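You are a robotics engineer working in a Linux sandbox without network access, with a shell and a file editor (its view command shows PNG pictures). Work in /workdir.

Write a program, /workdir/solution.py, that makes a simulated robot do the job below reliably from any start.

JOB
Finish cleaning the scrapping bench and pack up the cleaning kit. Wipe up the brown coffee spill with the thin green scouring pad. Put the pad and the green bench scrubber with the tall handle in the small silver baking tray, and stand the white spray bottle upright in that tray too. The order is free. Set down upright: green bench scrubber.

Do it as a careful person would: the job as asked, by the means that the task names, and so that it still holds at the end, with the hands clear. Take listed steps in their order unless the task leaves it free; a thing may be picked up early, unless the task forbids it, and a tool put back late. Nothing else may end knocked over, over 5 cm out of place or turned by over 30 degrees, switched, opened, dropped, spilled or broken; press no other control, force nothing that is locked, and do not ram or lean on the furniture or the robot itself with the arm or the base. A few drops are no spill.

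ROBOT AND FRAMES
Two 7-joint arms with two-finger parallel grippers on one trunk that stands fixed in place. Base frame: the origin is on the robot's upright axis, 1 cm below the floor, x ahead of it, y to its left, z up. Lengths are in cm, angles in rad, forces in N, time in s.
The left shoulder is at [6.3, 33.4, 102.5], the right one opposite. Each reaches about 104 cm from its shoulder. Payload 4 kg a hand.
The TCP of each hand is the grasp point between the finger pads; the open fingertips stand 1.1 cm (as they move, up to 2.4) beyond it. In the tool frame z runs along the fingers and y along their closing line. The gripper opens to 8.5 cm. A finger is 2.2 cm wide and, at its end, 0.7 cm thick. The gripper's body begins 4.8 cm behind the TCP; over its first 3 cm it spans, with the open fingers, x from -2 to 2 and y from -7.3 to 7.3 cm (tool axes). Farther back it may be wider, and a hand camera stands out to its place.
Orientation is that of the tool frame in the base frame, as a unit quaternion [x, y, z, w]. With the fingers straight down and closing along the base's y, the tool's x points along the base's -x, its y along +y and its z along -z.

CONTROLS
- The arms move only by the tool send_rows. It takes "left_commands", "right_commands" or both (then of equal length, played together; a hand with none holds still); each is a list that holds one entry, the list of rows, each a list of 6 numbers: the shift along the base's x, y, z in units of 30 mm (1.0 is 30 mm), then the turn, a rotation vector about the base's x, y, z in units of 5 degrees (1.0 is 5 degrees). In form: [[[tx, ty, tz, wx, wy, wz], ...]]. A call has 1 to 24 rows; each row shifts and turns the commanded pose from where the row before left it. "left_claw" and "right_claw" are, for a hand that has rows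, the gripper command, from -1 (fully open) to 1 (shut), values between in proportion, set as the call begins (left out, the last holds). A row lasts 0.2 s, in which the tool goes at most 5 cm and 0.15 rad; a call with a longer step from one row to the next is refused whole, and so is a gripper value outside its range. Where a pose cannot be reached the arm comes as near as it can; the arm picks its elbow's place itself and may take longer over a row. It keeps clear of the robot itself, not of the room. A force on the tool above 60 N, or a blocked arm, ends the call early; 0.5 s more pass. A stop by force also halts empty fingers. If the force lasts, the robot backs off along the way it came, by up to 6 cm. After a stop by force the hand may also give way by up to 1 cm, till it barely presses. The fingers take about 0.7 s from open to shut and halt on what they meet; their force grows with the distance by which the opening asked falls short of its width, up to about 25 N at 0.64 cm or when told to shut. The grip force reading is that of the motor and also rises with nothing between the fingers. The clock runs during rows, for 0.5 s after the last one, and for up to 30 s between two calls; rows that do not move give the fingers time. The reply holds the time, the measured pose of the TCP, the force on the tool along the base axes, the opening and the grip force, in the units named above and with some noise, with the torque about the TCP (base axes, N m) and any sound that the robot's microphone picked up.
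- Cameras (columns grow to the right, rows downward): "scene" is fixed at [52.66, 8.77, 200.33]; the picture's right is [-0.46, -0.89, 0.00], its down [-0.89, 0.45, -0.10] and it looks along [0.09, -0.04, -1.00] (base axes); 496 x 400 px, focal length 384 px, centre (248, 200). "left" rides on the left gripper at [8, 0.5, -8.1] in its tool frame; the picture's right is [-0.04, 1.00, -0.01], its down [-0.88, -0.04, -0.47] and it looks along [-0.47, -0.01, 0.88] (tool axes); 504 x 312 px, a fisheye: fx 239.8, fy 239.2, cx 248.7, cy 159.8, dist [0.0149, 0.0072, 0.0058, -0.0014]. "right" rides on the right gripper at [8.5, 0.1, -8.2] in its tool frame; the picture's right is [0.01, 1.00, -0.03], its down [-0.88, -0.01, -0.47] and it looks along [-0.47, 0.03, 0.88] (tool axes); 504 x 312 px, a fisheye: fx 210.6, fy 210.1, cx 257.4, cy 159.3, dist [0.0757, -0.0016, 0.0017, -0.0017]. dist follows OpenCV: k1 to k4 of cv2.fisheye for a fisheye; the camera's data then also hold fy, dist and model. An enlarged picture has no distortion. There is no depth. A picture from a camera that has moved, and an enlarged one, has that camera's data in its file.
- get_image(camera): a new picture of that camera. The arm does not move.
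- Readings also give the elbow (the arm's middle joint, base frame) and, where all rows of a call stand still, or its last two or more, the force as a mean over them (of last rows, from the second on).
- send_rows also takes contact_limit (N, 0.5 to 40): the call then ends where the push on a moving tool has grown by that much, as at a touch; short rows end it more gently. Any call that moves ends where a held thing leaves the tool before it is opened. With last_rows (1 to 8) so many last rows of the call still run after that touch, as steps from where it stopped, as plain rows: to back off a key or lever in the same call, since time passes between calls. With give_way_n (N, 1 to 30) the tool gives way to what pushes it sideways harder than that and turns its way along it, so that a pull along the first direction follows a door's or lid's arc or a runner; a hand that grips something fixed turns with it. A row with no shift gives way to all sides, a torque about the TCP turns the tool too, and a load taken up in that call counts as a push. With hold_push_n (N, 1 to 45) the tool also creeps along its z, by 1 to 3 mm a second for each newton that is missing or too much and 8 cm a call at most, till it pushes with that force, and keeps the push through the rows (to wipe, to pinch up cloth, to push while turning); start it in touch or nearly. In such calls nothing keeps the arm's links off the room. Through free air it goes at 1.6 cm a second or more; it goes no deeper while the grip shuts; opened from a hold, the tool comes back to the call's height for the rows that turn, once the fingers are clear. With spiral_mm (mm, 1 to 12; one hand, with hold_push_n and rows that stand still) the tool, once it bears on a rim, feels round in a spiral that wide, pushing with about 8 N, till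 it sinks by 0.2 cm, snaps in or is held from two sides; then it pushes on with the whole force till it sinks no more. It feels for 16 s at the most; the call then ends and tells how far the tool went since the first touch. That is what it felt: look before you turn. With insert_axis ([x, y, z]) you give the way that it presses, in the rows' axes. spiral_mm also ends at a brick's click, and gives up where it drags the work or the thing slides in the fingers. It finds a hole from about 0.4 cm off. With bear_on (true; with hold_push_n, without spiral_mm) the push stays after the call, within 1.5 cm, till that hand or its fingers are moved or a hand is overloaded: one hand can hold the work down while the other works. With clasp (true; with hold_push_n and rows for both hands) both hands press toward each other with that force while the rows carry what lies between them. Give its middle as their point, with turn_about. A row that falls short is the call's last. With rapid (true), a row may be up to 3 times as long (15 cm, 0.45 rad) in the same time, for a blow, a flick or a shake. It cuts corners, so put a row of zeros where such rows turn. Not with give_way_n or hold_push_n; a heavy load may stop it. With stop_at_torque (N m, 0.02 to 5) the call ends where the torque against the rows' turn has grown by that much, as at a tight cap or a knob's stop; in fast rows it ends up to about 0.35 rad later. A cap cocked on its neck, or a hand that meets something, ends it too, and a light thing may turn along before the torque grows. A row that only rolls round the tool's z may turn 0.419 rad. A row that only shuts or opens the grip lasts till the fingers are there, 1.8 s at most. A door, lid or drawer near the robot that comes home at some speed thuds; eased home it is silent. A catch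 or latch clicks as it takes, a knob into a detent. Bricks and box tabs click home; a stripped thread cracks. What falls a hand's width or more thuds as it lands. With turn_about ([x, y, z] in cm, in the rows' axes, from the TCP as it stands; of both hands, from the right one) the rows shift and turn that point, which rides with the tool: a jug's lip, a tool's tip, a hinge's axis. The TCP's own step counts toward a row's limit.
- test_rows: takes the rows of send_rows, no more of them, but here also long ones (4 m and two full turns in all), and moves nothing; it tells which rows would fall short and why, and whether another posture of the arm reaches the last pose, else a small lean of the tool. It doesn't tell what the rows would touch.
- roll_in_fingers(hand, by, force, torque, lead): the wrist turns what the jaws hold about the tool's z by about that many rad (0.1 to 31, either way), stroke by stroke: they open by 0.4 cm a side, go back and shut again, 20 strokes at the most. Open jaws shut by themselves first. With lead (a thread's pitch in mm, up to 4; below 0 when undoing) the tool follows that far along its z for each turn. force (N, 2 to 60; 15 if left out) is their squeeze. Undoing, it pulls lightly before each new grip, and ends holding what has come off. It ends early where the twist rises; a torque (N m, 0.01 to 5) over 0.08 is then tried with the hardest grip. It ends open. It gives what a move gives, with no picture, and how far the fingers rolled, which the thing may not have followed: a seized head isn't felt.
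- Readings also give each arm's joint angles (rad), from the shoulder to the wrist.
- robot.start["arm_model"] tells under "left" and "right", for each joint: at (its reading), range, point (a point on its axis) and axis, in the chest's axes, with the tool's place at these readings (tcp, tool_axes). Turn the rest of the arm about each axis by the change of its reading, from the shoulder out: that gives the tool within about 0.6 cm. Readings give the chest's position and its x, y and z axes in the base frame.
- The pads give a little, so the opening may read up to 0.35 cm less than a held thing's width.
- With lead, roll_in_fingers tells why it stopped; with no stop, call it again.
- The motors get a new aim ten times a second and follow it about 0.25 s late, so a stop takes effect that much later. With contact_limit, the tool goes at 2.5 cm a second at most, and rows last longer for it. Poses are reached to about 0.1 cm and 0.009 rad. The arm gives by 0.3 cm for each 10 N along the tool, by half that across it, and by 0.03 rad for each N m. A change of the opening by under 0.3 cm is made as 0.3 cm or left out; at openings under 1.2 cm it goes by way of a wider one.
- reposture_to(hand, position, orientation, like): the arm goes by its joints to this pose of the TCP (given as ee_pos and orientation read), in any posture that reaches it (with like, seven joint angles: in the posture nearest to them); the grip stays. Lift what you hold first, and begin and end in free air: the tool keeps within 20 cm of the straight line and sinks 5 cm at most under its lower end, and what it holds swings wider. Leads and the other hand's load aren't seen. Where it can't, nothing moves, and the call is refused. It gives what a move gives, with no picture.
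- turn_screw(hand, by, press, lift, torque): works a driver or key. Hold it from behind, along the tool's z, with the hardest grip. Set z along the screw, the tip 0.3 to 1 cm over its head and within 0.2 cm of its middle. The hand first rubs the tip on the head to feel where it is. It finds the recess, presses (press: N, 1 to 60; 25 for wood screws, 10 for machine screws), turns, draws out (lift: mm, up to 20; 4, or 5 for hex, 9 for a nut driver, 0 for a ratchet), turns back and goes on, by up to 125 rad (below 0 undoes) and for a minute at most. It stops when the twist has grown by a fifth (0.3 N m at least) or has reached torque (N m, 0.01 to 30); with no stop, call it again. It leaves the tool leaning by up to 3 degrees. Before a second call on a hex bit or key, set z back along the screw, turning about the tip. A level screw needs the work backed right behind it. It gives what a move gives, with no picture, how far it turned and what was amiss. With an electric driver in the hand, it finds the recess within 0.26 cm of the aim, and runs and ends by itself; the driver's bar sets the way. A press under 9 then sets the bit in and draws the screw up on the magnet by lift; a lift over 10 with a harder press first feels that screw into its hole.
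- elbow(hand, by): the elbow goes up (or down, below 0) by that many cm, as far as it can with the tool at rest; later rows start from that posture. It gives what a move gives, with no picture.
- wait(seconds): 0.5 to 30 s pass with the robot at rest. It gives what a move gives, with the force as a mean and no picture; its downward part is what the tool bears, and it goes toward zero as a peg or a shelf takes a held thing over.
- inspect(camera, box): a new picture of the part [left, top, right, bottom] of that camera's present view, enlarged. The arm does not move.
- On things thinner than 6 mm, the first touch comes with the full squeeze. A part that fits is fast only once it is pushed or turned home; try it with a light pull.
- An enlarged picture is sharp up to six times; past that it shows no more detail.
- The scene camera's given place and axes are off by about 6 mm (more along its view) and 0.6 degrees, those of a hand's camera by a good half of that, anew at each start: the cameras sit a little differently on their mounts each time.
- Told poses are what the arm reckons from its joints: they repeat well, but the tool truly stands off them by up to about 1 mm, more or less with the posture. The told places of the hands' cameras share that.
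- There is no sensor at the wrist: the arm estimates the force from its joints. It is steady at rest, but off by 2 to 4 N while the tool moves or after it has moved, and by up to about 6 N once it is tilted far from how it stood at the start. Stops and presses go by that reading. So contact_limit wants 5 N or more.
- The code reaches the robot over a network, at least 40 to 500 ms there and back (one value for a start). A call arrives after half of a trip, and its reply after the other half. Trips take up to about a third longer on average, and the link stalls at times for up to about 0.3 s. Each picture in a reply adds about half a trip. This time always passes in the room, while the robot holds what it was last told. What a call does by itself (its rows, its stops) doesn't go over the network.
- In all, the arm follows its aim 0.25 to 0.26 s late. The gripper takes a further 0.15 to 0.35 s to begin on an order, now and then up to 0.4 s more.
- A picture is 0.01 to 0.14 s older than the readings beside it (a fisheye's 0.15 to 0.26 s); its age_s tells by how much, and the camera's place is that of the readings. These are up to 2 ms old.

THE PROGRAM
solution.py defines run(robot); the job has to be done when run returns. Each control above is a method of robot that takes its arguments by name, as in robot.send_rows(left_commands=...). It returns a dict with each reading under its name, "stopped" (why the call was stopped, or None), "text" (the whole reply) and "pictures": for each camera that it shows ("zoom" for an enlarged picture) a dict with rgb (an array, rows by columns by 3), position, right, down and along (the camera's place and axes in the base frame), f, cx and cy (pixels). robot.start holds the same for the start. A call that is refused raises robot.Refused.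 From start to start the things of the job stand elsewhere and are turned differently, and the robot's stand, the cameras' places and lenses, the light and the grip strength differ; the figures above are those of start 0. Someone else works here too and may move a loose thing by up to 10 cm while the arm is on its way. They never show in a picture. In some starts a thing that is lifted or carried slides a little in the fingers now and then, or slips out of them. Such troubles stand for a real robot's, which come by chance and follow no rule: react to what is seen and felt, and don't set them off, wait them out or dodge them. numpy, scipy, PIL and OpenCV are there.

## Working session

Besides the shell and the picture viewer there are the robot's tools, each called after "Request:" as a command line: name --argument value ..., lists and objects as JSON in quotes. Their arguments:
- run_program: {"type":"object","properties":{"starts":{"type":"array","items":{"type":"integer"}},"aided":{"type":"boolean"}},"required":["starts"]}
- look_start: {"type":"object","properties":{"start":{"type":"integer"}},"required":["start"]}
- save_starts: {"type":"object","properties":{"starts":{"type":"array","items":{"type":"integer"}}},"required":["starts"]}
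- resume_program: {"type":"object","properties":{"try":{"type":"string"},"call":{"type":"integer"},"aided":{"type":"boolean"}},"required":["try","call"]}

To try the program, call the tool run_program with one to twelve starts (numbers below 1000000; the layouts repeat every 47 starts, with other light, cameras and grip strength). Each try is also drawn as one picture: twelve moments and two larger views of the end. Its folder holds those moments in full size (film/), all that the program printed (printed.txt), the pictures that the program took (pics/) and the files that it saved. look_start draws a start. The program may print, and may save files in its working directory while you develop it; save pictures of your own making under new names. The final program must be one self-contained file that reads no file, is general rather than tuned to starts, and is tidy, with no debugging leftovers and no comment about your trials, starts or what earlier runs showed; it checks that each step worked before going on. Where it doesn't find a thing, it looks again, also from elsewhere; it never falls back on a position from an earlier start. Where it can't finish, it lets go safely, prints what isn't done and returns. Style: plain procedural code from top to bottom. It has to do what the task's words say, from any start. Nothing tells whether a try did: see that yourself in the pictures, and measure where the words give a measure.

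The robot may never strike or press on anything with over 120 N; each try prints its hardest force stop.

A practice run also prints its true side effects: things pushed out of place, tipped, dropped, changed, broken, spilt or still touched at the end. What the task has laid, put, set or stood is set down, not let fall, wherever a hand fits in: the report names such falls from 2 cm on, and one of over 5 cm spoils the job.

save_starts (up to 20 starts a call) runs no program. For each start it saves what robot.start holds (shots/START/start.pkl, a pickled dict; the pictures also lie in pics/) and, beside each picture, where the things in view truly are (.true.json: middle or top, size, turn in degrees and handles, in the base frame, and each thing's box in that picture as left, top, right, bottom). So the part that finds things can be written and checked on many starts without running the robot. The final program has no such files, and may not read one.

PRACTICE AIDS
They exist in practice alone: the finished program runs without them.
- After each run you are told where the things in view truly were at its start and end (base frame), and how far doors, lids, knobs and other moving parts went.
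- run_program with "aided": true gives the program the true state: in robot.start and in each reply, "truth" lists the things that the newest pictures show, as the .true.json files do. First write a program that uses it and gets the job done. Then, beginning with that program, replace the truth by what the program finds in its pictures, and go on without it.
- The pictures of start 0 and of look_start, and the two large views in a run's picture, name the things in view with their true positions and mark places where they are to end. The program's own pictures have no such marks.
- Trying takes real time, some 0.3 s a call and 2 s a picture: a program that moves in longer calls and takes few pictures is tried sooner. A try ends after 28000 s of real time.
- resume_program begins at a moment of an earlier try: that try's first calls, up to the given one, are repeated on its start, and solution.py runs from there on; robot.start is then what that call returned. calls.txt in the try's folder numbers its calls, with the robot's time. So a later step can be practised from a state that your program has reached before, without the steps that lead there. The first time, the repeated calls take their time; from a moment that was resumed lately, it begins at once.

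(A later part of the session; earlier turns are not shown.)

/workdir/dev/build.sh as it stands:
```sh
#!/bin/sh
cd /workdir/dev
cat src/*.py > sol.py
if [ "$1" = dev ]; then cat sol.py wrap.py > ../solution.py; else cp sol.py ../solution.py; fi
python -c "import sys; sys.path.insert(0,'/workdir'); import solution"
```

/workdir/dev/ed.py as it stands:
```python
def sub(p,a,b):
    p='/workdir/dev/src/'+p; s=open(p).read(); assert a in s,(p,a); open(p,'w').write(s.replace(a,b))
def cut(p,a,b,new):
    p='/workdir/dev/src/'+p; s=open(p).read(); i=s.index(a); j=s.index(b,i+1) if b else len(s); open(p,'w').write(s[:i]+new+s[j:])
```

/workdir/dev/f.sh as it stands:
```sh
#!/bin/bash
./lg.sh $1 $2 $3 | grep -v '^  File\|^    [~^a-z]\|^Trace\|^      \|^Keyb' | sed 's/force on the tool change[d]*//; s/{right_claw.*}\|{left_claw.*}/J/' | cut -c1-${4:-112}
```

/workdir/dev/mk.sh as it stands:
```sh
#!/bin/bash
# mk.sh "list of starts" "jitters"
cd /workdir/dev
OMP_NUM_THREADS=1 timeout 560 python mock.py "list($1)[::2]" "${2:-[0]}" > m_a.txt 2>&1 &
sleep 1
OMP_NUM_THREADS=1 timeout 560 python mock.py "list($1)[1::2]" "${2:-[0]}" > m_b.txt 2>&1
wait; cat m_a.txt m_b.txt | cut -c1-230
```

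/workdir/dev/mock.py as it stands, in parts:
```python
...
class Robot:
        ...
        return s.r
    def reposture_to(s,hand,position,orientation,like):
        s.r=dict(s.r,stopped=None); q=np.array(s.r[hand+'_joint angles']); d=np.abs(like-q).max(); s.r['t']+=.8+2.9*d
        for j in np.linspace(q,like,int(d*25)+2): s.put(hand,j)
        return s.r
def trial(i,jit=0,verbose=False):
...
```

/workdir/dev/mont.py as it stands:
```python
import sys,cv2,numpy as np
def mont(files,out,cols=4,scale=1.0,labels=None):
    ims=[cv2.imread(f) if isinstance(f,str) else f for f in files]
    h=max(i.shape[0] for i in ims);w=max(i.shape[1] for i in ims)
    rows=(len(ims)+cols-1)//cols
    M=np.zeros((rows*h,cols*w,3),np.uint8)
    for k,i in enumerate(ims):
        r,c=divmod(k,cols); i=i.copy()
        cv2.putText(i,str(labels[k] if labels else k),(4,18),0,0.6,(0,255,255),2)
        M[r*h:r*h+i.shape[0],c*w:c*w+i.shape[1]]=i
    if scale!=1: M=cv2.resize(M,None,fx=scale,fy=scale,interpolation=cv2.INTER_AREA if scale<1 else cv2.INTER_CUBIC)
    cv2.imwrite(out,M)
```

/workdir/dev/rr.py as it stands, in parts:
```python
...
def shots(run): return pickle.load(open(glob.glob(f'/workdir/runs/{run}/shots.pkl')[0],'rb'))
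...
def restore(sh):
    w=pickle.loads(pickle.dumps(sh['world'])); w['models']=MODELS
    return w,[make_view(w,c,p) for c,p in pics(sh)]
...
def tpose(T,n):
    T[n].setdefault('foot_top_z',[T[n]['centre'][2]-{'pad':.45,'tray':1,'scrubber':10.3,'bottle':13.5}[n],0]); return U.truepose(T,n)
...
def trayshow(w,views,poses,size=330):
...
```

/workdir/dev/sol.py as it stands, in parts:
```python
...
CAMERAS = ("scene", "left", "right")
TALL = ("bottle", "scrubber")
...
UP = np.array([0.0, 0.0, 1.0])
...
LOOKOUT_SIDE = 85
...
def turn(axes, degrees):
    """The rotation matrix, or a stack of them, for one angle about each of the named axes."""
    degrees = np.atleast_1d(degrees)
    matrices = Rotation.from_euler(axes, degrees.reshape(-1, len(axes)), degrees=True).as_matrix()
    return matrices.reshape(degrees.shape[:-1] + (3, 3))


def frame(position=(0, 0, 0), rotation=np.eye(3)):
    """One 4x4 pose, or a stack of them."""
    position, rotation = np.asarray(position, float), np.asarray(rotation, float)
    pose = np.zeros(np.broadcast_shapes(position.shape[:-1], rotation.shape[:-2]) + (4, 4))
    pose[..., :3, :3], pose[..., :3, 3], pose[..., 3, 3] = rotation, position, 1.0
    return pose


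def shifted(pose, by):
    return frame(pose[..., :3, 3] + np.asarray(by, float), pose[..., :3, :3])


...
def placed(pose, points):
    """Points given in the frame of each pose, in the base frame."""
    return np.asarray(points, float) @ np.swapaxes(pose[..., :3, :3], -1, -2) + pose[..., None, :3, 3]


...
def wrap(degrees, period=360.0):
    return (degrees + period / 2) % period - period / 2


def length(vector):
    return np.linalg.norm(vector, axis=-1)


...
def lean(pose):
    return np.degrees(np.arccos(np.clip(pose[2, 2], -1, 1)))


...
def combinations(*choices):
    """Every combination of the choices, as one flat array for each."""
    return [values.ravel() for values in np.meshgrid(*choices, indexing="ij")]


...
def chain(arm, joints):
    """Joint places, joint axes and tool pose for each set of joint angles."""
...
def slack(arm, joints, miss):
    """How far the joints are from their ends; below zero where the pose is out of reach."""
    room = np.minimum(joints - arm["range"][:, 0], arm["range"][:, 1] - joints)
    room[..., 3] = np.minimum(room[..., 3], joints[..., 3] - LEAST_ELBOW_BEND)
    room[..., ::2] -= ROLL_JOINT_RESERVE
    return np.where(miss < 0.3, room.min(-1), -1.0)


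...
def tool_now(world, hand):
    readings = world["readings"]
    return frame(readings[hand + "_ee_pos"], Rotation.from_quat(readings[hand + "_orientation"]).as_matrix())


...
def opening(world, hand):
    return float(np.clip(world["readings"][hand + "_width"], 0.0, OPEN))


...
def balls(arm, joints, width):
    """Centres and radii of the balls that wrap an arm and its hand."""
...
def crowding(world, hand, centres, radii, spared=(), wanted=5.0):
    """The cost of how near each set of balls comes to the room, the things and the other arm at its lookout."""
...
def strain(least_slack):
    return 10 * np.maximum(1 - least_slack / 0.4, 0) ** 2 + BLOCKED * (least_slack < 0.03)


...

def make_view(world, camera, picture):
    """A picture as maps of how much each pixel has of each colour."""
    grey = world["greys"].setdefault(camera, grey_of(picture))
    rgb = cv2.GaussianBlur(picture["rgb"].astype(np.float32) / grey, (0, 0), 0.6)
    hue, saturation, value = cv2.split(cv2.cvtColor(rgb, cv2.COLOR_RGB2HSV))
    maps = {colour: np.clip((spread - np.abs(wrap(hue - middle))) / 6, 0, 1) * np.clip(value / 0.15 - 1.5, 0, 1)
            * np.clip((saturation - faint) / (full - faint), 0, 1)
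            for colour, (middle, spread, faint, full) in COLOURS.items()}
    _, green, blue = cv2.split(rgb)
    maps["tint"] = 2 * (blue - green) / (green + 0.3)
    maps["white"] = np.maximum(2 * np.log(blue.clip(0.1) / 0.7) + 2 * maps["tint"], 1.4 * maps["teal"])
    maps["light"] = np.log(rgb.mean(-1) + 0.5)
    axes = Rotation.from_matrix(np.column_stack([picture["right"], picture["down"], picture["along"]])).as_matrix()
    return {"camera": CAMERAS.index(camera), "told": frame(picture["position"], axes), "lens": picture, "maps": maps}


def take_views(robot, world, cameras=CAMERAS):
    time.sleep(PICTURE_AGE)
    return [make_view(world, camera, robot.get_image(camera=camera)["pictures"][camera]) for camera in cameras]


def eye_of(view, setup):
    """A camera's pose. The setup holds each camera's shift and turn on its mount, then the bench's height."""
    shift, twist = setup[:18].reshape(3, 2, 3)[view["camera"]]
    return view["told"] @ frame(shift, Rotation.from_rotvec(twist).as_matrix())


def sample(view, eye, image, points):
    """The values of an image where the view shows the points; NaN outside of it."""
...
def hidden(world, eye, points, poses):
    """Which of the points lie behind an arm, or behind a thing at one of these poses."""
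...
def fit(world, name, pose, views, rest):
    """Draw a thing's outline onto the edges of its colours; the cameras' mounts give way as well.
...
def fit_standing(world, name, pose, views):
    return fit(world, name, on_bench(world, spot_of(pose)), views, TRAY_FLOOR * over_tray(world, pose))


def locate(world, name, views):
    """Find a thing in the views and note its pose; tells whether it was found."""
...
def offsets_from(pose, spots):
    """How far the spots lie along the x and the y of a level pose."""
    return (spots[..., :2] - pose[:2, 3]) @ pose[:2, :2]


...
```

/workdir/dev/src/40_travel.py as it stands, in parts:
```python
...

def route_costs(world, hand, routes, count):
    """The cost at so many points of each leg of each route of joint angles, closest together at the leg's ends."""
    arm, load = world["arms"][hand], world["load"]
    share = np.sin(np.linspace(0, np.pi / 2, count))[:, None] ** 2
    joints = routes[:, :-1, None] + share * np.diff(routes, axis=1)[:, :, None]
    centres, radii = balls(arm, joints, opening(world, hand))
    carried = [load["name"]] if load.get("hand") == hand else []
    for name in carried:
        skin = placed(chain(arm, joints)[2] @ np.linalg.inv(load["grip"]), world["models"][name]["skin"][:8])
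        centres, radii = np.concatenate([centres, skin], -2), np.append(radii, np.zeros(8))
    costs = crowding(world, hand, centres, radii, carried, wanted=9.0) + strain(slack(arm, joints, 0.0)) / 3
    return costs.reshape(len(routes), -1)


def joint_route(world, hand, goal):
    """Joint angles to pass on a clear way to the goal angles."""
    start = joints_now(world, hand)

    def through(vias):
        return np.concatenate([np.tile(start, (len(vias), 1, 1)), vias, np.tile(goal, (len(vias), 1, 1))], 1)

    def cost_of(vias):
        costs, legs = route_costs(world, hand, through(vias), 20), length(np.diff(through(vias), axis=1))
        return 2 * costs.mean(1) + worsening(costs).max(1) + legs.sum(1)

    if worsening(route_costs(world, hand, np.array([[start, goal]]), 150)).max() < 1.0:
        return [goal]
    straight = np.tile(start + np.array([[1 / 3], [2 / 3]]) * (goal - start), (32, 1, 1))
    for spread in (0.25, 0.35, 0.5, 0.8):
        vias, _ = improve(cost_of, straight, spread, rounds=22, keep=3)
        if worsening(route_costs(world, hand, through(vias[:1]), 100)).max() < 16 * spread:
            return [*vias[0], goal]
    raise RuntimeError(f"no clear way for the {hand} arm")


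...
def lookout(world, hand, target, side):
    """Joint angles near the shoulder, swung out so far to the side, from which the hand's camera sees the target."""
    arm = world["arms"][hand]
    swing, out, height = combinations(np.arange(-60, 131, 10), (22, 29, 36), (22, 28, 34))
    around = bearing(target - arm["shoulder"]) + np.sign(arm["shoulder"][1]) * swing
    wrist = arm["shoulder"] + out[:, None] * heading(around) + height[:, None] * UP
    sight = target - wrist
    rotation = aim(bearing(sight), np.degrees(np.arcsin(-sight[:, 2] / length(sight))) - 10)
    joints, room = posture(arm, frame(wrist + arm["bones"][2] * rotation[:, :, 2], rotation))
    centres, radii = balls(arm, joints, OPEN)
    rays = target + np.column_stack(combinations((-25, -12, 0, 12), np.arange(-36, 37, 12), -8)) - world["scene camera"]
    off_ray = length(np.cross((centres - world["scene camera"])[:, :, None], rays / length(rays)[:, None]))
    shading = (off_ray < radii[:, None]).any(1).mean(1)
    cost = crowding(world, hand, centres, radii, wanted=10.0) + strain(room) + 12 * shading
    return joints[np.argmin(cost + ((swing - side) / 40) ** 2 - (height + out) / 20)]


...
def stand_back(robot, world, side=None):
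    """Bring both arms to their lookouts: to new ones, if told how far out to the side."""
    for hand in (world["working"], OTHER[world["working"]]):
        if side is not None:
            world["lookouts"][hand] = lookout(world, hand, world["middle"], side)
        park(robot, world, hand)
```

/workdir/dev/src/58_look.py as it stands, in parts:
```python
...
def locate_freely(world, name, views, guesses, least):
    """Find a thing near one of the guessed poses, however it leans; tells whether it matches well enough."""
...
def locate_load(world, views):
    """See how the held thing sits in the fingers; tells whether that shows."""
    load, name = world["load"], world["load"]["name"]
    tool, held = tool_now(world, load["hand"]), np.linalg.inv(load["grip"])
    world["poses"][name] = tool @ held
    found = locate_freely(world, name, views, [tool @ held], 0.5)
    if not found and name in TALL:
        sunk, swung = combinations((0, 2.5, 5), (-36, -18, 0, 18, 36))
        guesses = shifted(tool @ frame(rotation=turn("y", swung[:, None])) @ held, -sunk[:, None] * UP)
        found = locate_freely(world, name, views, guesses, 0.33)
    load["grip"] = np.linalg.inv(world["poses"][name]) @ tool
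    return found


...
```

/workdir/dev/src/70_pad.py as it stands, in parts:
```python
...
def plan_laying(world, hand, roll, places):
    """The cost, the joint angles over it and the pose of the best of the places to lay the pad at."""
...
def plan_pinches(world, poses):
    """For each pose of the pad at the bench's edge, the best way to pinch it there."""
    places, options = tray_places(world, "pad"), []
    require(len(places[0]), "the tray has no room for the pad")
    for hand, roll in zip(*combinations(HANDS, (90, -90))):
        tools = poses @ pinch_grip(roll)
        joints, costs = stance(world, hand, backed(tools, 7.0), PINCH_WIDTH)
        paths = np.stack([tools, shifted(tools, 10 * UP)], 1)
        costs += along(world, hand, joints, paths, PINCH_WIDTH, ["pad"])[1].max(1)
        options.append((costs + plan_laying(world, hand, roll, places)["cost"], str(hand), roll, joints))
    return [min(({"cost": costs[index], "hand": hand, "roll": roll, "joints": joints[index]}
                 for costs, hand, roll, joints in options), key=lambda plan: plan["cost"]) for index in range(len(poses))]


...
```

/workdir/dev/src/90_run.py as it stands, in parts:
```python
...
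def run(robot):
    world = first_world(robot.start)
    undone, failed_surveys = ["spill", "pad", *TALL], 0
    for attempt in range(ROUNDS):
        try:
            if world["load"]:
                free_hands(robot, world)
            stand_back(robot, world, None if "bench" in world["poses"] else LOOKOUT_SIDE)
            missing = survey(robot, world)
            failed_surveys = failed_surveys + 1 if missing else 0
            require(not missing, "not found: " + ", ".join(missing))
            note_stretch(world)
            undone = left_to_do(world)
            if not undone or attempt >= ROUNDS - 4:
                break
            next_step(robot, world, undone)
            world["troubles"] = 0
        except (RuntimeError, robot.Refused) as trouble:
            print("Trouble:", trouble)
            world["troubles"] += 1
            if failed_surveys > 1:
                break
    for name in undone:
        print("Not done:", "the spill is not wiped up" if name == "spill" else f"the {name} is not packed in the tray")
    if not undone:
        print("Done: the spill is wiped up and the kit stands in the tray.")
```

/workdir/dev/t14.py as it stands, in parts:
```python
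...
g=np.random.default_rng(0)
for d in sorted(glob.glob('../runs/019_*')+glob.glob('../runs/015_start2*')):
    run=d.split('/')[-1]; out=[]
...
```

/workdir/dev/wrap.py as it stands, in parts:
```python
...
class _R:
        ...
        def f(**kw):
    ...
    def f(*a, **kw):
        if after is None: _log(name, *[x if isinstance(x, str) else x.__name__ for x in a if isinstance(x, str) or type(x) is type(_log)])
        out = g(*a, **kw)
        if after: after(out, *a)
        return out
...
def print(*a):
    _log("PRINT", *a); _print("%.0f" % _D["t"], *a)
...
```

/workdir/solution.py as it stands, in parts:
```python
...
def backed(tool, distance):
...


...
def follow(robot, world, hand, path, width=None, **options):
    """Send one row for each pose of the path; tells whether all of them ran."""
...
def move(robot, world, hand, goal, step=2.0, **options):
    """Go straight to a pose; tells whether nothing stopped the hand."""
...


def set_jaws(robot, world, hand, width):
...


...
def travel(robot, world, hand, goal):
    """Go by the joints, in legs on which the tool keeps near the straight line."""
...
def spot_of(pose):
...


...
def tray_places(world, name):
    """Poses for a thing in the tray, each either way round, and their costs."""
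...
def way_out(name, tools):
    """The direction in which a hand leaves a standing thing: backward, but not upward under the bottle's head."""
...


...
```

View /workdir/runs/019_start1/film.png

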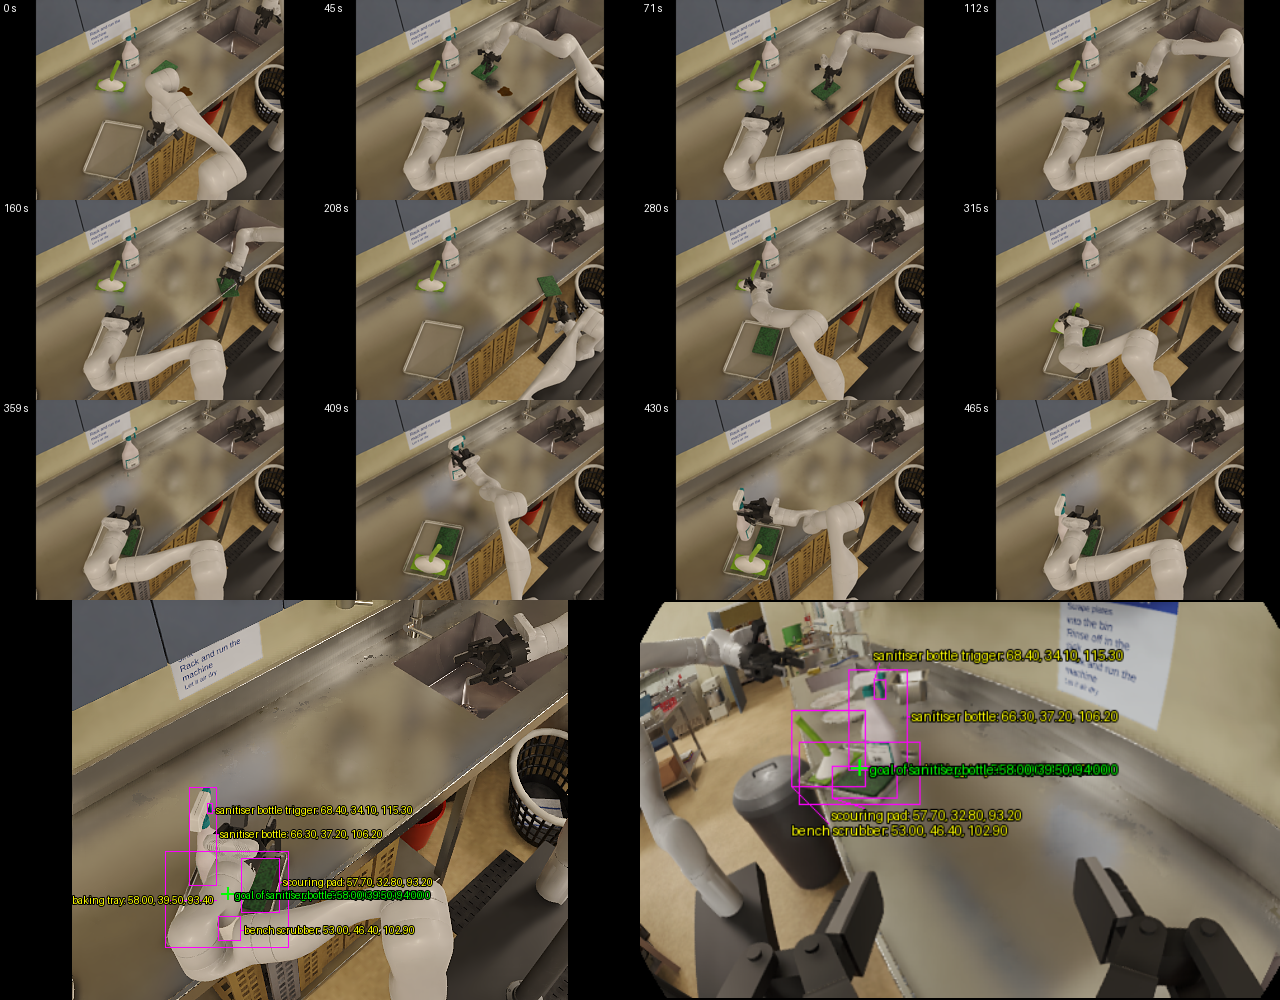

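```bash
cd /workdir/dev && cat > t15.py <<'E'
from rr import *
src=open('sol.py').read(); i=src.index('def make_view'); j=src.index('def take_views'); base=src[i:j]
import rr
data=[]
for d in sorted(glob.glob('../runs/019_*')+glob.glob('../runs/015_start2*')):
    run=d.split('/')[-1]; sh=shots(run)
    held=[s for s in sh if s['world']['load'].get('name')=='pad']
    data+=[('flat',s) for s in held[:1]]+[('tilt',s) for s in held[1:2]]+[('lying',s) for s in sh[1:30:4] if not s['world']['load'] and 'pad' in s['world']['poses']]
for dark in ('value / 0.15 - 1.5','value / 0.1 - 1.5','value / 0.08 - 1.2','value / 0.06 - 1'):
    exec(base.replace('value / 0.15 - 1.5',dark),S.__dict__); rr.make_view=S.make_view; res={}
    for kind,s in data:
        w,v=restore(s); t=s['truth']['pad']
        if kind=='lying': f=fit_standing(w,'pad',w['poses']['pad'],v)
        else:
            l=w['load']; p=tool_now(w,l['hand'])@np.linalg.inv(l['grip']); v=[x for x in v if CAMERAS[x['camera']]!=l['hand']]; f=fit(w,'pad',p,v,None)
        res.setdefault(kind,[]).append((length((placed(f['pose'],[(0,0,.45)])[0]-t['centre'])[:2]),f['match']))
    print(dark,*['%s err%s m%s'%(k,np.percentile(np.array(r)[:,0],[50,90,100]),np.percentile(np.array(r)[:,1],[0,10,50])) for k,r in res.items()],sep='\n   ')
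E
python t15.py
```

```text
value / 0.15 - 1.5
   lying err[0.14 0.31 8.  ] m[0.09 0.62 0.71]
   flat err[0.14 0.17 0.26] m[0.5  0.58 0.66]
   tilt err[0.27 0.75 1.11] m[0.14 0.16 0.25]
value / 0.1 - 1.5
   lying err[0.14 0.31 8.91] m[0.1  0.63 0.72]
   flat err[0.14 0.17 0.26] m[0.5  0.58 0.66]
   tilt err[0.27 0.75 1.02] m[0.14 0.17 0.25]
value / 0.08 - 1.2
   lying err[0.14 0.31 8.91] m[0.1  0.63 0.72]
   flat err[0.14 0.17 0.26] m[0.5  0.58 0.66]
   tilt err[0.27 0.75 0.99] m[0.14 0.17 0.25]
value / 0.06 - 1
   lying err[0.14 0.31 8.91] m[0.1  0.63 0.72]
   flat err[0.14 0.17 0.26] m[0.5  0.58 0.66]
   tilt err[0.27 0.75 0.97] m[0.14 0.17 0.25]
```

```bash
cd /workdir/dev && cat > t16.py <<'E'
from rr import *
for d in sorted(glob.glob('../runs/019_*')):
    run=d.split('/')[-1]; held=[s for s in shots(run) if s['world']['load'].get('name')=='pad']
    w,vs=restore(held[1]); l=w['load']; p=tool_now(w,l['hand'])@np.linalg.inv(l['grip']); out=[]
    for v in vs:
        c=CAMERAS[v['camera']]
        if c==l['hand']: continue
        pts=placed(p,np.column_stack(combinations(np.arange(0,6.5),np.arange(-3.5,4),.45))); eye=eye_of(v,w['setup']); pts=pts[~hidden(w,eye,pts,{})]
        if len(pts)<5: continue
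        hsv=cv2.cvtColor(v['lens']['rgb'].astype(np.float32)/w['greys'][c],cv2.COLOR_RGB2HSV); cosv=(eye[:3,3]-p[:3,3])@p[:3,2]/length(eye[:3,3]-p[:3,3])
        out.append('%s cos%.2f h%.0f s%.2f v%.2f g%.2f'%(c[0],cosv,*[np.nanmedian(sample(v,eye,x,pts)) for x in (*cv2.split(hsv),v['maps']['green'])]))
    print(run[4:],' | '.join(out))
E
python t16.py 2>/dev/null
```

```text
start1 s cos0.13 h129 s0.14 v0.81 g0.20 | r cos0.78 h120 s0.43 v0.42 g1.00
start10 s cos0.23 h112 s0.23 v0.50 g0.52 | r cos-0.17 h136 s0.17 v0.40 g0.29
start11 s cos0.45 h117 s0.40 v0.43 g1.00 | r cos-0.01 h69 s0.17 v0.69 g0.00
start14 s cos0.89 h124 s0.48 v0.51 g1.00 | r cos1.00 h117 s0.54 v0.44 g1.00
start15 s cos0.43 h125 s0.36 v0.49 g1.00 | l cos-0.26 h121 s0.25 v0.35 g0.51
start19 s cos0.34 h127 s0.29 v0.56 g0.75 | r cos-0.24 h127 s0.21 v0.42 g0.47
start21 s cos0.37 h116 s0.31 v0.36 g0.79 | r cos-0.15 h83 s0.17 v0.36 g0.00
start22 s cos0.21 h130 s0.22 v0.79 g0.51 | r cos-0.39 h111 s0.40 v0.35 g0.60
start25 s cos0.36 h126 s0.33 v0.39 g0.89 | r cos0.12 h111 s0.17 v0.44 g0.25
start27 s cos0.15 h143 s0.15 v0.82 g0.28 | r cos-0.40 h124 s0.31 v0.35 g0.59
start29 s cos0.39 h130 s0.34 v0.50 g0.94 | r cos-0.26 h129 s0.27 v0.34 g0.48
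start3 s cos0.38 h112 s0.39 v0.44 g1.00 | l cos-0.13 h134 s0.16 v0.38 g0.24
```

```bash
cd /workdir/dev && cat > t13.py <<'E'
import mock, sol as S, traceback
from mock import *
p0=Robot.put
def put(s,h,q):
    p0(s,h,q)
    if s.held and s.held[1]=='pad' and sys._getframe(1).f_code.co_name=='reposture_to': s.tr.append((offsets_from(s.P['bench'],s.P['pad'][:3,3])[0],s.P['pad'][2,3]-s.z))
Robot.put=put
def stop(*a): raise KeyboardInterrupt
S.pack_tall=stop
for i in range(30):
    Robot.tr=[]
    try: trial(i)
    except KeyboardInterrupt: t=np.array(Robot.tr); print('%d:d%.0f/%.0f h%.0f'%(i,t[0,0],t[:,0].min(),t[:,1].max()),end='  ',flush=True)
E
python t13.py
```

```text
0:d6/6 h32  1:d6/6 h33  2:d6/6 h18  3:d6/6 h24  4:d6/-2 h32  5:d6/6 h40  6:d6/6 h36  7:d6/5 h38  8:d6/2 h34  9:d6/6 h11  10:d6/6 h32  11:d6/2 h40  12:d6/5 h39  13:d6/-11 h18  14:d6/6 h30  15:d6/6 h25  16:d6/6 h28  17:d6/6 h31  18:d6/6 h31  19:d6/6 h32  20:d6/-9 h35  21:d6/6 h34  22:d6/6 h40  23:d6/-40 h19  24:d6/6 h33  25:d6/-3 h28  26:d6/-5 h24  27:d6/-15 h28  28:d6/6 h33  29:d6/6 h35  
```

```bash
cd /workdir/dev && python - <<'E'
from ed import *
cut('40_travel.py','def route_costs(','def joint_route(','''def route_costs(world, hand, routes, count):
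    """The cost at so many points of each leg of each route of joint angles, closest together at the leg's ends.

    What the hand carries is best kept low and over the bench.
    """
    arm, load = world["arms"][hand], world["load"]
    share = np.sin(np.linspace(0, np.pi / 2, count))[:, None] ** 2
    joints = (routes[:, :-1, None] + share * np.diff(routes, axis=1)[:, :, None]).reshape(len(routes), -1, 7)
    (centres, radii), costs = balls(arm, joints, opening(world, hand)), strain(slack(arm, joints, 0.0)) / 3
    if load.get("hand") != hand:
        return costs + crowding(world, hand, centres, radii, wanted=9.0)
    skin = placed(chain(arm, joints)[2] @ np.linalg.inv(load["grip"]), world["models"][load["name"]]["skin"][:8])
    depth, _, height = np.moveaxis(placed(np.linalg.inv(world["poses"]["bench"]), skin.mean(-2)), -1, 0)
    costs += np.interp(depth, (-20, 0, 7), (5, 3, 0)) + np.interp(height, (14, 44), (0, 3))
    centres, radii = np.concatenate([centres, skin], -2), np.append(radii, np.zeros(8))
    return costs + crowding(world, hand, centres, radii, [load["name"]], wanted=7.0)


''')
sub('58_look.py','''    found = locate_freely(world, name, views, [tool @ held], 0.5)
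    if not found and name in TALL:
        sunk, swung = combinations((0, 2.5, 5), (-36, -18, 0, 18, 36))
        guesses = shifted(tool @ frame(rotation=turn("y", swung[:, None])) @ held, -sunk[:, None] * UP)
        found = locate_freely(world, name, views, guesses, 0.33)
''','''    views = [view for view in views if name in TALL or CAMERAS[view["camera"]] != load["hand"]]
    found = locate_freely(world, name, views, [tool @ held], 0.5)
    if not found:
        sunk, swung = combinations((0, 2.5, 5) if name in TALL else 0, (-36, -18, 0, 18, 36))
        guesses = shifted(tool @ frame(rotation=turn("y", swung[:, None])) @ held, -sunk[:, None] * UP)
        found = locate_freely(world, name, views, guesses, 0.33 if name in TALL else 0.48)
''')
sub('58_look.py','"""See how the held thing sits in the fingers; tells whether that shows."""','"""See how the held thing sits in the fingers; tells whether that shows. A hand sees its own pad only edge on."""')
sub('40_travel.py','''    rays = target + np.column_stack(combinations((-25, -12, 0, 12), np.arange(-36, 37, 12), -8)) - world["scene camera"]
''','''    watched = target + np.column_stack(combinations((-25, -12, 0, 12), np.arange(-36, 37, 12), -8))
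    if "tray" in world["poses"]:
        on_tray = np.column_stack(combinations((-15, -5, 5, 15), (-11, 0, 11), (0, 15)))
        watched = np.vstack([watched, placed(world["poses"]["tray"], on_tray)])
    rays = watched - world["scene camera"]
''')
sub('90_run.py','''stand_back(robot, world, None if "bench" in world["poses"] else LOOKOUT_SIDE)''','''stand_back(robot, world, LOOKOUT_SIDE if attempt < 2 else None)''')
E
python t13.py;  ./mk.sh "range(30)" "[0]" | grep -v "gap[01].[0-9]  | \(pad:. \)\(bot:[lr0-9]* \|scr:. \)*Done"; cat m_a.txt m_b.txt | awk '{t+=substr($2,2); c+=substr($3,4)} END{print t/NR,c/NR}'
```

```text
0:d6/6 h15  1:d6/6 h14  2:d6/6 h14  3:d6/6 h14  4:d6/6 h15  5:d6/6 h16  6:d6/6 h15  7:d6/6 h15  8:d6/6 h15  9:d6/6 h11  10:d6/6 h14  11:d6/6 h15  12:d6/6 h16  13:d6/6 h24  14:d6/6 h17  15:d6/6 h14  16:d6/6 h13  17:d6/6 h14  18:d6/6 h18  19:d6/6 h15  20:d6/6 h15  21:d6/6 h14  22:d6/6 h15  23:d6/-30 h18  24:d6/6 h14  25:d6/6 h19  26:d6/6 h14  27:d6/6 h21  28:d6/6 h15  29:d6/6 h15  11/0 t274 cpu10 pics94 drag90 gap1.2 bot1.0 | pad:r bot:r22 scr:r Done
19/0 t270 cpu8 pics95 drag77 gap1.2 slide1.0 | pad:l bot:r142 scr:r Done
21/0 t293 cpu10 pics96 drag88 gap1.2 slide0.6 | pad:l bot:r142 scr:l Done
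278.7 9.53333
```

```bash
cd /workdir/dev && python - <<'E'
from ed import *
sub('70_pad.py','''        options.append((costs + plan_laying(world, hand, roll, places)["cost"], str(hand), roll, joints))
''','''        laying = plan_laying(world, hand, roll, places)
        costs += laying["cost"] + 2 * np.abs(laying["joints"] - joints).max(1)
        options.append((costs, str(hand), roll, joints))
''')
E
python t13.py
cat > drop.py <<'E'

_LIMIT = 900
_drops = {}
def _g(world): return _drops.setdefault("g", np.random.default_rng(int(abs(world["scene camera"][0]) * 977)))
def wipe_spill(robot, world):
    world["spill"] = world["spill"][:0]
    _drops["tall"] = TALL[int(_g(world).integers(2))]
_lay, _set = lay_pad, set_down
def lay_pad(robot, world):
    if "pad" in _drops: return _lay(robot, world)
    _drops["pad"] = 1; g = _g(world); load = world["load"]; h = load["hand"]
    plan = plan_laying(world, h, load["roll"], tray_places(world, "pad")); travel(robot, world, h, plan["joints"])
    T = tool_now(world, h); out = np.sign(offsets_from(world["poses"]["tray"], spot_of(plan["pose"])))
    for _ in range(50):
        k = g.integers(2); goal = shifted(T, world["poses"]["tray"][:3, k] * out[k] * g.uniform(3, 10) + 1.5 * UP)
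        if offsets_from(world["poses"]["bench"], spot_of(goal @ np.linalg.inv(load["grip"])))[0] > 10: break
    move(robot, world, h, goal); set_jaws(robot, world, h, 4); move(robot, world, h, backed(goal, 5)); set_jaws(robot, world, h, 0)
    raise RuntimeError("test drop pad")
def set_down(robot, world, plan):
    load = world["load"]; h, name = load["hand"], load["name"]
    if name in _drops or name != _drops["tall"]: return _set(robot, world, plan)
    _drops[name] = 1; g = _g(world); st = plan["stops"]
    path = np.concatenate([*map(steps, st[:-1], st[1:])]); n = max(len(path) - int(g.uniform(2, 6 if name == "scrubber" else 14)), 5)
    follow(robot, world, h, path[:n - 4]); follow(robot, world, h, path[n - 4:n], 7.0 if name == "scrubber" else 5.5)
    move(robot, world, h, shifted(tool_now(world, h), 8 * way_out(name, tool_now(world, h)) - 2 * UP)); set_jaws(robot, world, h, 0)
    raise RuntimeError("test drop " + name)
E
./build.sh dev; cat drop.py >> ../solution.py
```

```text
0:d6/6 h15  1:d6/6 h14  2:d6/6 h17  3:d6/6 h14  4:d6/6 h17  5:d6/6 h14  6:d6/6 h15  7:d6/6 h16  8:d6/6 h15  9:d6/6 h11  10:d6/6 h16  11:d6/6 h15  12:d6/6 h16  13:d6/6 h24  14:d6/6 h24  15:d6/6 h14  16:d6/6 h14  17:d6/6 h15  18:d6/6 h14  19:d6/6 h12  20:d6/6 h15  21:d6/6 h14  22:d6/6 h14  23:d6/-30 h18  24:d6/6 h14  25:d6/6 h14  26:d6/6 h14  27:d6/6 h10  28:d6/6 h15  29:d6/6 h14  
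```

Request:
run_program --starts '[49,52,54,55,56,63,65,67]' --aided true

```text
start 49: the program ran to its end; ended at 901 s after 478 calls; force stops 0; side effects: scouring pad was dropped, not set down; scouring pad was let fall 10 cm into its place; picture: runs/020_start49/film.png
truly, at the start (base frame, cm): scouring pad middle [80.4, 4.0, 91.9], turned -27.0 degrees; baking tray middle [62.3, 27.5, 92.4], turned 82.0 degrees; bench scrubber middle [92.8, 32.4, 101.6], turned 111.0 degrees; sanitiser bottle middle [89.2, -22.2, 104.9], turned 157.0 degrees
truly, at the end (base frame, cm): scouring pad middle [62.6, 36.6, 93.2], turned 81.0 degrees; baking tray middle [63.0, 26.2, 92.4], turned 80.0 degrees; bench scrubber middle [64.4, -8.6, 101.6], turned 91.0 degrees; sanitiser bottle middle [89.2, -22.2, 104.9], turned 157.0 degrees; sanitiser bottle trigger middle [92.6, -23.6, 113.9], turned to -0.0 degrees (shut 0.0, open 20.0)
truly, parts that move: sanitiser bottle trigger turns from 0 (shut) to 20 (open) degrees: -0 at the start, -0 to -0 on the way, -0 at the end
177 Trouble: test drop pad
336 Trouble: the scrubber slipped out of the fingers
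 time abort

t 900 cpu 125

start 52: the program ran to its end; ended at 902 s after 582 calls; force stops 3, the hardest at 60 N; side effects: small tray was pushed out of place; picture: runs/020_start52/film.png
truly, at the start (base frame, cm): scouring pad middle [73.4, -19.8, 92.0], turned -134.0 degrees; baking tray middle [57.8, 11.0, 92.6], turned -166.0 degrees; bench scrubber middle [89.7, 29.9, 101.7], turned -32.0 degrees; sanitiser bottle middle [75.9, -39.0, 105.1], turned 31.0 degrees
truly, at the end (base frame, cm): scouring pad middle [62.0, 7.3, 93.3], turned -168.0 degrees; baking tray middle [52.8, 9.0, 92.6], turned -168.0 degrees; bench scrubber middle [89.7, 29.9, 101.7], turned -32.0 degrees; sanitiser bottle middle [75.9, -39.0, 105.1], turned 31.0 degrees; sanitiser bottle trigger middle [72.8, -40.8, 114.1], turned to -0.0 degrees (shut 0.0, open 20.0)
truly, parts that move: sanitiser bottle trigger turns from 0 (shut) to 20 (open) degrees: -0 at the start, -0 to -0 on the way, -0 at the end
166 Trouble: test drop pad
706 Trouble: the pad does not follow the fingers
 time abort

t 902 cpu 151

start 54: the program ran to its end; ended at 901 s after 461 calls; force stops 0; side effects: none; picture: runs/020_start54/film.png
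truly, at the start (base frame, cm): scouring pad middle [78.2, -23.6, 93.4], turned 111.0 degrees; baking tray middle [64.5, 20.3, 94.0], turned 50.0 degrees; bench scrubber middle [93.5, 15.1, 103.1], turned 152.0 degrees; sanitiser bottle middle [89.2, -15.8, 106.5], turned 100.0 degrees
truly, at the end (base frame, cm): scouring pad middle [61.9, 25.7, 94.6], turned -130.0 degrees; baking tray middle [64.7, 19.9, 94.0], turned 50.0 degrees; bench scrubber middle [93.5, 15.1, 103.1], turned 152.0 degrees; sanitiser bottle middle [89.2, -15.8, 106.5], turned 100.0 degrees; sanitiser bottle trigger middle [89.9, -19.4, 115.5], turned to -0.0 degrees (shut 0.0, open 20.0)
truly, parts that move: sanitiser bottle trigger turns from 0 (shut) to 20 (open) degrees: -0 at the start, -0 to -0 on the way, -0 at the end; rinse tap lever turns from 0 (shut) to 60 (open) degrees: -0 at the start, -0 to -0 on the way, -0 at the end
142 Trouble: test drop pad
577 Trouble: the pad does not follow the fingers
 time abort

t 901 cpu 113

start 55: the program ran to its end; ended at 939 s after 430 calls; force stops 0; side effects: none; picture: runs/020_start55/film.png
truly, at the start (base frame, cm): scouring pad middle [73.2, -11.5, 92.3], turned 147.0 degrees; baking tray middle [61.4, 14.1, 92.9], turned 168.0 degrees; bench scrubber middle [73.3, 35.0, 102.0], turned -145.0 degrees; sanitiser bottle middle [94.1, -36.8, 105.4], turned -157.0 degrees
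truly, at the end (base frame, cm): scouring pad middle [67.5, 17.3, 92.7], turned 168.0 degrees; baking tray middle [61.4, 14.4, 92.9], turned 169.0 degrees; bench scrubber middle [73.3, 35.0, 102.0], turned -145.0 degrees; sanitiser bottle middle [94.1, -36.8, 105.4], turned -157.0 degrees
truly, parts that move: rinse tap lever turns from 0 (shut) to 60 (open) degrees: -0 at the start, -0 to -0 on the way, -0 at the end; sanitiser bottle trigger turns from 0 (shut) to 20 (open) degrees: -0 at the start, -0 to -0 on the way, -0 at the end
160 Trouble: test drop pad
619 Trouble: the pad does not follow the fingers
883 Not done: the pad is not packed in the tray
883 Not done: the bottle is not packed in the tray
883 Not done: the scrubber is not packed in the tray
t 883 cpu 110

start 56: the program ran to its end; ended at 903 s after 428 calls; force stops 0; side effects: small tray was pushed out of place; picture: runs/020_start56/film.png
truly, at the start (base frame, cm): scouring pad middle [58.4, -0.2, 93.0], turned -6.0 degrees; baking tray middle [60.4, 25.2, 93.5], turned 174.0 degrees; bench scrubber middle [87.0, -42.9, 102.7], turned 24.0 degrees; sanitiser bottle middle [91.0, 26.9, 106.0], turned -73.0 degrees
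truly, at the end (base frame, cm): scouring pad middle [73.3, 23.1, 93.4], turned -48.0 degrees; baking tray middle [72.7, 29.8, 93.5], turned 132.0 degrees; bench scrubber middle [87.0, -42.9, 102.7], turned 24.0 degrees; sanitiser bottle middle [81.2, 29.3, 106.4], turned -47.0 degrees; sanitiser bottle trigger middle [78.7, 32.0, 115.5], turned to -0.0 degrees (shut 0.0, open 20.0); rinse tap lever middle [97.3, -80.1, 97.8], turned to -0.0 degrees (shut 0.0, open 60.0)
truly, parts that move: sanitiser bottle trigger turns from 0 (shut) to 20 (open) degrees: -0 at the start, -0 to -0 on the way, -0 at the end; rinse tap lever turns from 0 (shut) to 60 (open) degrees: -0 at the start, -0 to -0 on the way, -0 at the end
128 Trouble: test drop pad
194 Trouble: test drop bottle
388 Trouble: the pad is out of sight
540 Trouble: the pad is out of sight
 time abort

t 903 cpu 105

start 63: the program ran to its end; ended at 477 s after 272 calls; force stops 0; side effects: scouring pad was dropped, not set down; picture: runs/020_start63/film.png
truly, at the start (base frame, cm): scouring pad middle [49.6, -62.8, 91.6], turned -173.0 degrees; baking tray middle [54.8, -34.0, 92.1], turned -47.0 degrees; bench scrubber middle [94.1, -39.5, 101.3], turned -58.0 degrees; sanitiser bottle middle [54.1, -90.5, 104.6], turned 116.0 degrees
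truly, at the end (base frame, cm): scouring pad middle [61.0, -35.2, 92.0], turned 133.0 degrees; baking tray middle [54.7, -34.0, 92.1], turned -47.0 degrees; bench scrubber middle [48.9, -27.8, 101.7], turned -138.0 degrees; sanitiser bottle middle [55.2, -42.6, 105.0], turned 134.0 degrees; mug middle [48.2, -79.6, 150.8], turned 162.0 degrees; sanitiser bottle trigger middle [57.7, -45.2, 114.0], turned to -0.0 degrees (shut 0.0, open 20.0)
truly, parts that move: sanitiser bottle trigger turns from 0 (shut) to 20 (open) degrees: -0 at the start, -0 to -0 on the way, -0 at the end; cloth cupboard left door turns from 0 (shut) to 105 (open) degrees: 0 at the start, 0 to 0 on the way, 0 at the end
148 Trouble: test drop pad
254 Trouble: test drop scrubber
476 Done: the spill is wiped up and the kit stands in the tray.
t 476 cpu 76

start 65: the program ran to its end; ended at 900 s after 424 calls; force stops 1, the hardest at 60 N; side effects: sanitiser spray is still touched; picture: runs/020_start65/film.png
truly, at the start (base frame, cm): scouring pad middle [65.2, 8.6, 92.1], turned 20.0 degrees; baking tray middle [51.2, 36.8, 92.6], turned 69.0 degrees; bench scrubber middle [90.5, -19.8, 101.8], turned 97.0 degrees; sanitiser bottle middle [80.6, 37.2, 105.1], turned -88.0 degrees
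truly, at the end (base frame, cm): scouring pad middle [57.7, 41.4, 93.4], turned 64.0 degrees; baking tray middle [51.8, 34.5, 92.6], turned 64.0 degrees; bench scrubber middle [90.5, -19.8, 101.8], turned 97.0 degrees; sanitiser bottle middle [65.6, 5.1, 105.1], turned -116.0 degrees; sanitiser bottle trigger middle [67.2, 8.4, 114.2], turned to -0.0 degrees (shut 0.0, open 20.0)
truly, parts that move: sanitiser bottle trigger turns from 0 (shut) to 20 (open) degrees: -0 at the start, -0 to -0 on the way, -0 at the end; mug cupboard left door turns from 0 (shut) to 105 (open) degrees: 0 at the start, 0 to 0 on the way, 0 at the end
166 Trouble: test drop pad
659 Trouble: the pad does not follow the fingers
724 Trouble: test drop bottle
 time abort

t 900 cpu 103

start 67: the program ran to its end; ended at 902 s after 610 calls; force stops 1, the hardest at 60 N; side effects: none; picture: runs/020_start67/film.png
truly, at the start (base frame, cm): scouring pad middle [77.3, -8.5, 91.6], turned 146.0 degrees; baking tray middle [63.6, 30.6, 92.1], turned -74.0 degrees; bench scrubber middle [87.9, 45.9, 101.3], turned -110.0 degrees; sanitiser bottle middle [93.7, 8.1, 104.6], turned 178.0 degrees
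truly, at the end (base frame, cm): scouring pad middle [64.3, 20.5, 93.0], turned 107.0 degrees; baking tray middle [63.9, 31.5, 92.1], turned -73.0 degrees; bench scrubber middle [68.7, -8.8, 101.3], turned -145.0 degrees; sanitiser bottle middle [85.1, 4.6, 104.6], turned 126.0 degrees; sanitiser bottle trigger middle [87.3, 1.6, 113.7], turned to -0.0 degrees (shut 0.0, open 20.0)
truly, parts that move: sanitiser bottle trigger turns from 0 (shut) to 20 (open) degrees: -0 at the start, -0 to -0 on the way, -0 at the end
151 Trouble: test drop pad
336 Trouble: test drop bottle
 time abort

t 902 cpu 149
```

```bash
cd /workdir/dev && cat > t17.py <<'E'
from rr import *
rows=[]
for st in (49,52,54,55,56,63,65,67):
    run='020_start%d'%st; sh=shots(run); L=open(f'/workdir/runs/{run}/log.txt').read().split('\n'); c=int([l for l in L if 'test drop pad' in l][0].split()[0])
    k=[i for i,s in enumerate(sh) if s['call']>c][1]; w,v=restore(sh[k]); locate(w,'pad',v); p=w['poses']['pad']; T=sh[k]['truth']; tr=tpose(T,'tray')
    print(st,'call',sh[k]['call'],'#',k,'true in tray',offsets_from(tr,np.array(T['pad']['centre'])).round(1),'z%.1f'%(T['pad']['centre'][2]-T['tray']['centre'][2]+1),'yaw',wrap(T['pad']['yaw']-T['tray']['yaw'],180),'tilt',T['pad'].get('tilt'),'| est lean %.0f'%lean(p),(placed(p,[(0,0,.45)])[0]-T['pad']['centre']).round(1),'free lean %.0f'%lean(fit(w,'pad',p,v,None)['pose']))
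    rows.append(trayshow(w,v,[w['poses']['tray']],210))
cv2.imwrite('/tmp/v.png',np.hstack([np.vstack(rows[:4]),np.vstack(rows[4:])]))
E
python t17.py; ./f.sh 020_start54 68 112 130
```

```text
49 call 83 # 12 true in tray [10.3  3.4] z1.9 yaw 0.0 tilt 8 | est lean 0 [ 0.4  1.4 -1.1] free lean 6
52 call 83 # 11 true in tray [-10.2   3.9] z1.8 yaw 0.0 tilt 8 | est lean 8 [-0.   0.   0.1] free lean 8
54 call 76 # 11 true in tray [3.1 8.3] z1.9 yaw 0.0 tilt 13 | est lean 16 [ 0.3  0.2 -0.1] free lean 13
55 call 70 # 8 true in tray [-3.5  7.3] z1.8 yaw 0.0 tilt 11 | est lean 11 [ 0.1 -0.3 -0.1] free lean 11
56 call 65 # 8 true in tray [ -2.8 -14.6] z1.6 yaw -1.0 tilt 14 | est lean 15 [-0.2  0.   0.4] free lean 14
63 call 77 # 11 true in tray [10.3  4. ] z1.9 yaw -1.0 tilt 8 | est lean 7 [ 0.2  0.2 -0.1] free lean 7
65 call 76 # 10 true in tray [ 9.8 -4.1] z1.9 yaw 0.0 tilt 8 | est lean 6 [ 0.2 -0.1 -0. ] free lean 6
67 call 85 # 11 true in tray [10.9 -3.3] z2.0 yaw -1.0 tilt 8 | est lean 8 [ 0.7  0.  -0.5] free lean 8
    #10 pad m0.62 [59.1 28.6 -129.4] err [-0.3 -0.0 0.1] yaw 0.6 lean 16.3/14
70 MOVED pad [0.5 -0.5 -0.1] 13
70 send l 8 [57.1 36.1 113.6] F[1 0 -3] w0.00 {cl: 12}
71 repo l 62 50 120 
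72 repo l 56 50 116 
73 repo l 50 38 129 
73 survey
    #11 pad m0.55 [60.3 28.3 -129.7] err [0.3 0.2 -0.1] yaw 0.3 lean 16.3/13
76 pack_pad
76 slide_pad tray_places
76 drag
76 press_pad
77 send l 1 [50.5 38.4 128.7] F[1 -2 -4] w8.03 J
78 repo l 61 28 101 
    #12 pad m0.60 [60.2 28.1 -129.9] err [0.2 0.0 -0.0] yaw 0.1 lean 16.3/13
82 send l 4 [60.9 27.4 98.0] F[1 0 0] w8.03
83 send l 9 [61.0 27.6 96.7] F[-0 -2 0] w8.03 {cl: 6} STOP8 
    #13 pad m0.72 [60.2 28.0 -129.8] err [0.2 -0.0 -0.0] yaw 0.2 lean 16.3/13
86 send l 24 [65.8 23.0 96.7] F[0 -1 -1] w8.03
87 send l 24 [71.5 21.2 96.6] F[-1 -1 -1] w8.03
88 send l 2 [72.0 21.3 96.7] F[-1 -0 -1] w8.03
    #14 pad m0.68 [60.7 28.1 50.0] err [0.5 0.3 -1.1] yaw -0.0 lean 0.0/12
91 send l 4 [72.0 21.3 100.7] F[-1 -1 -1] w8.03
91 drag
91 press_pad
92 repo l 61 28 100 
    #15 pad m0.63 [60.4 27.9 50.2] err [0.2 0.1 0.1] yaw 0.2 lean 10.1/12
96 send l 3 [61.0 27.5 98.2] F[0 -0 -1] w8.03
97 send l 10 [61.0 27.5 96.7] F[1 -0 2] w8.03 {cl: 6} STOP10 
    #16 pad m0.58 [60.3 27.9 50.1] err [0.1 0.0 -0.4] yaw 0.1 lean 10.1/12
100 send l 24 [66.5 24.1 96.7] F[0 -1 1] w8.03
101 send l 21 [71.6 21.5 96.6] F[-1 -0 -0] w8.03
    #17 pad m0.59 [60.7 28.0 49.7] err [0.3 0.3 -1.0] yaw -0.3 lean 0.0/12
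104 send l 4 [71.5 21.5 100.7] F[0 -1 -2] w8.03
104 drag
104 press_pad
    #18 pad m0.61 [60.5 27.8 50.1] err [0.2 -0.0 0.2] yaw 0.1 lean 9.7/12
109 send l 3 [61.1 27.2 98.1] F[0 -1 -0] w8.03
110 send l 9 [61.2 27.3 96.7] F[1 -0 1] w8.03 {cl: 6} STOP9 
    #19 pad m0.60 [60.5 27.7 50.2] err [0.1 -0.0 -0.4] yaw 0.2 lean 9.7/12
```

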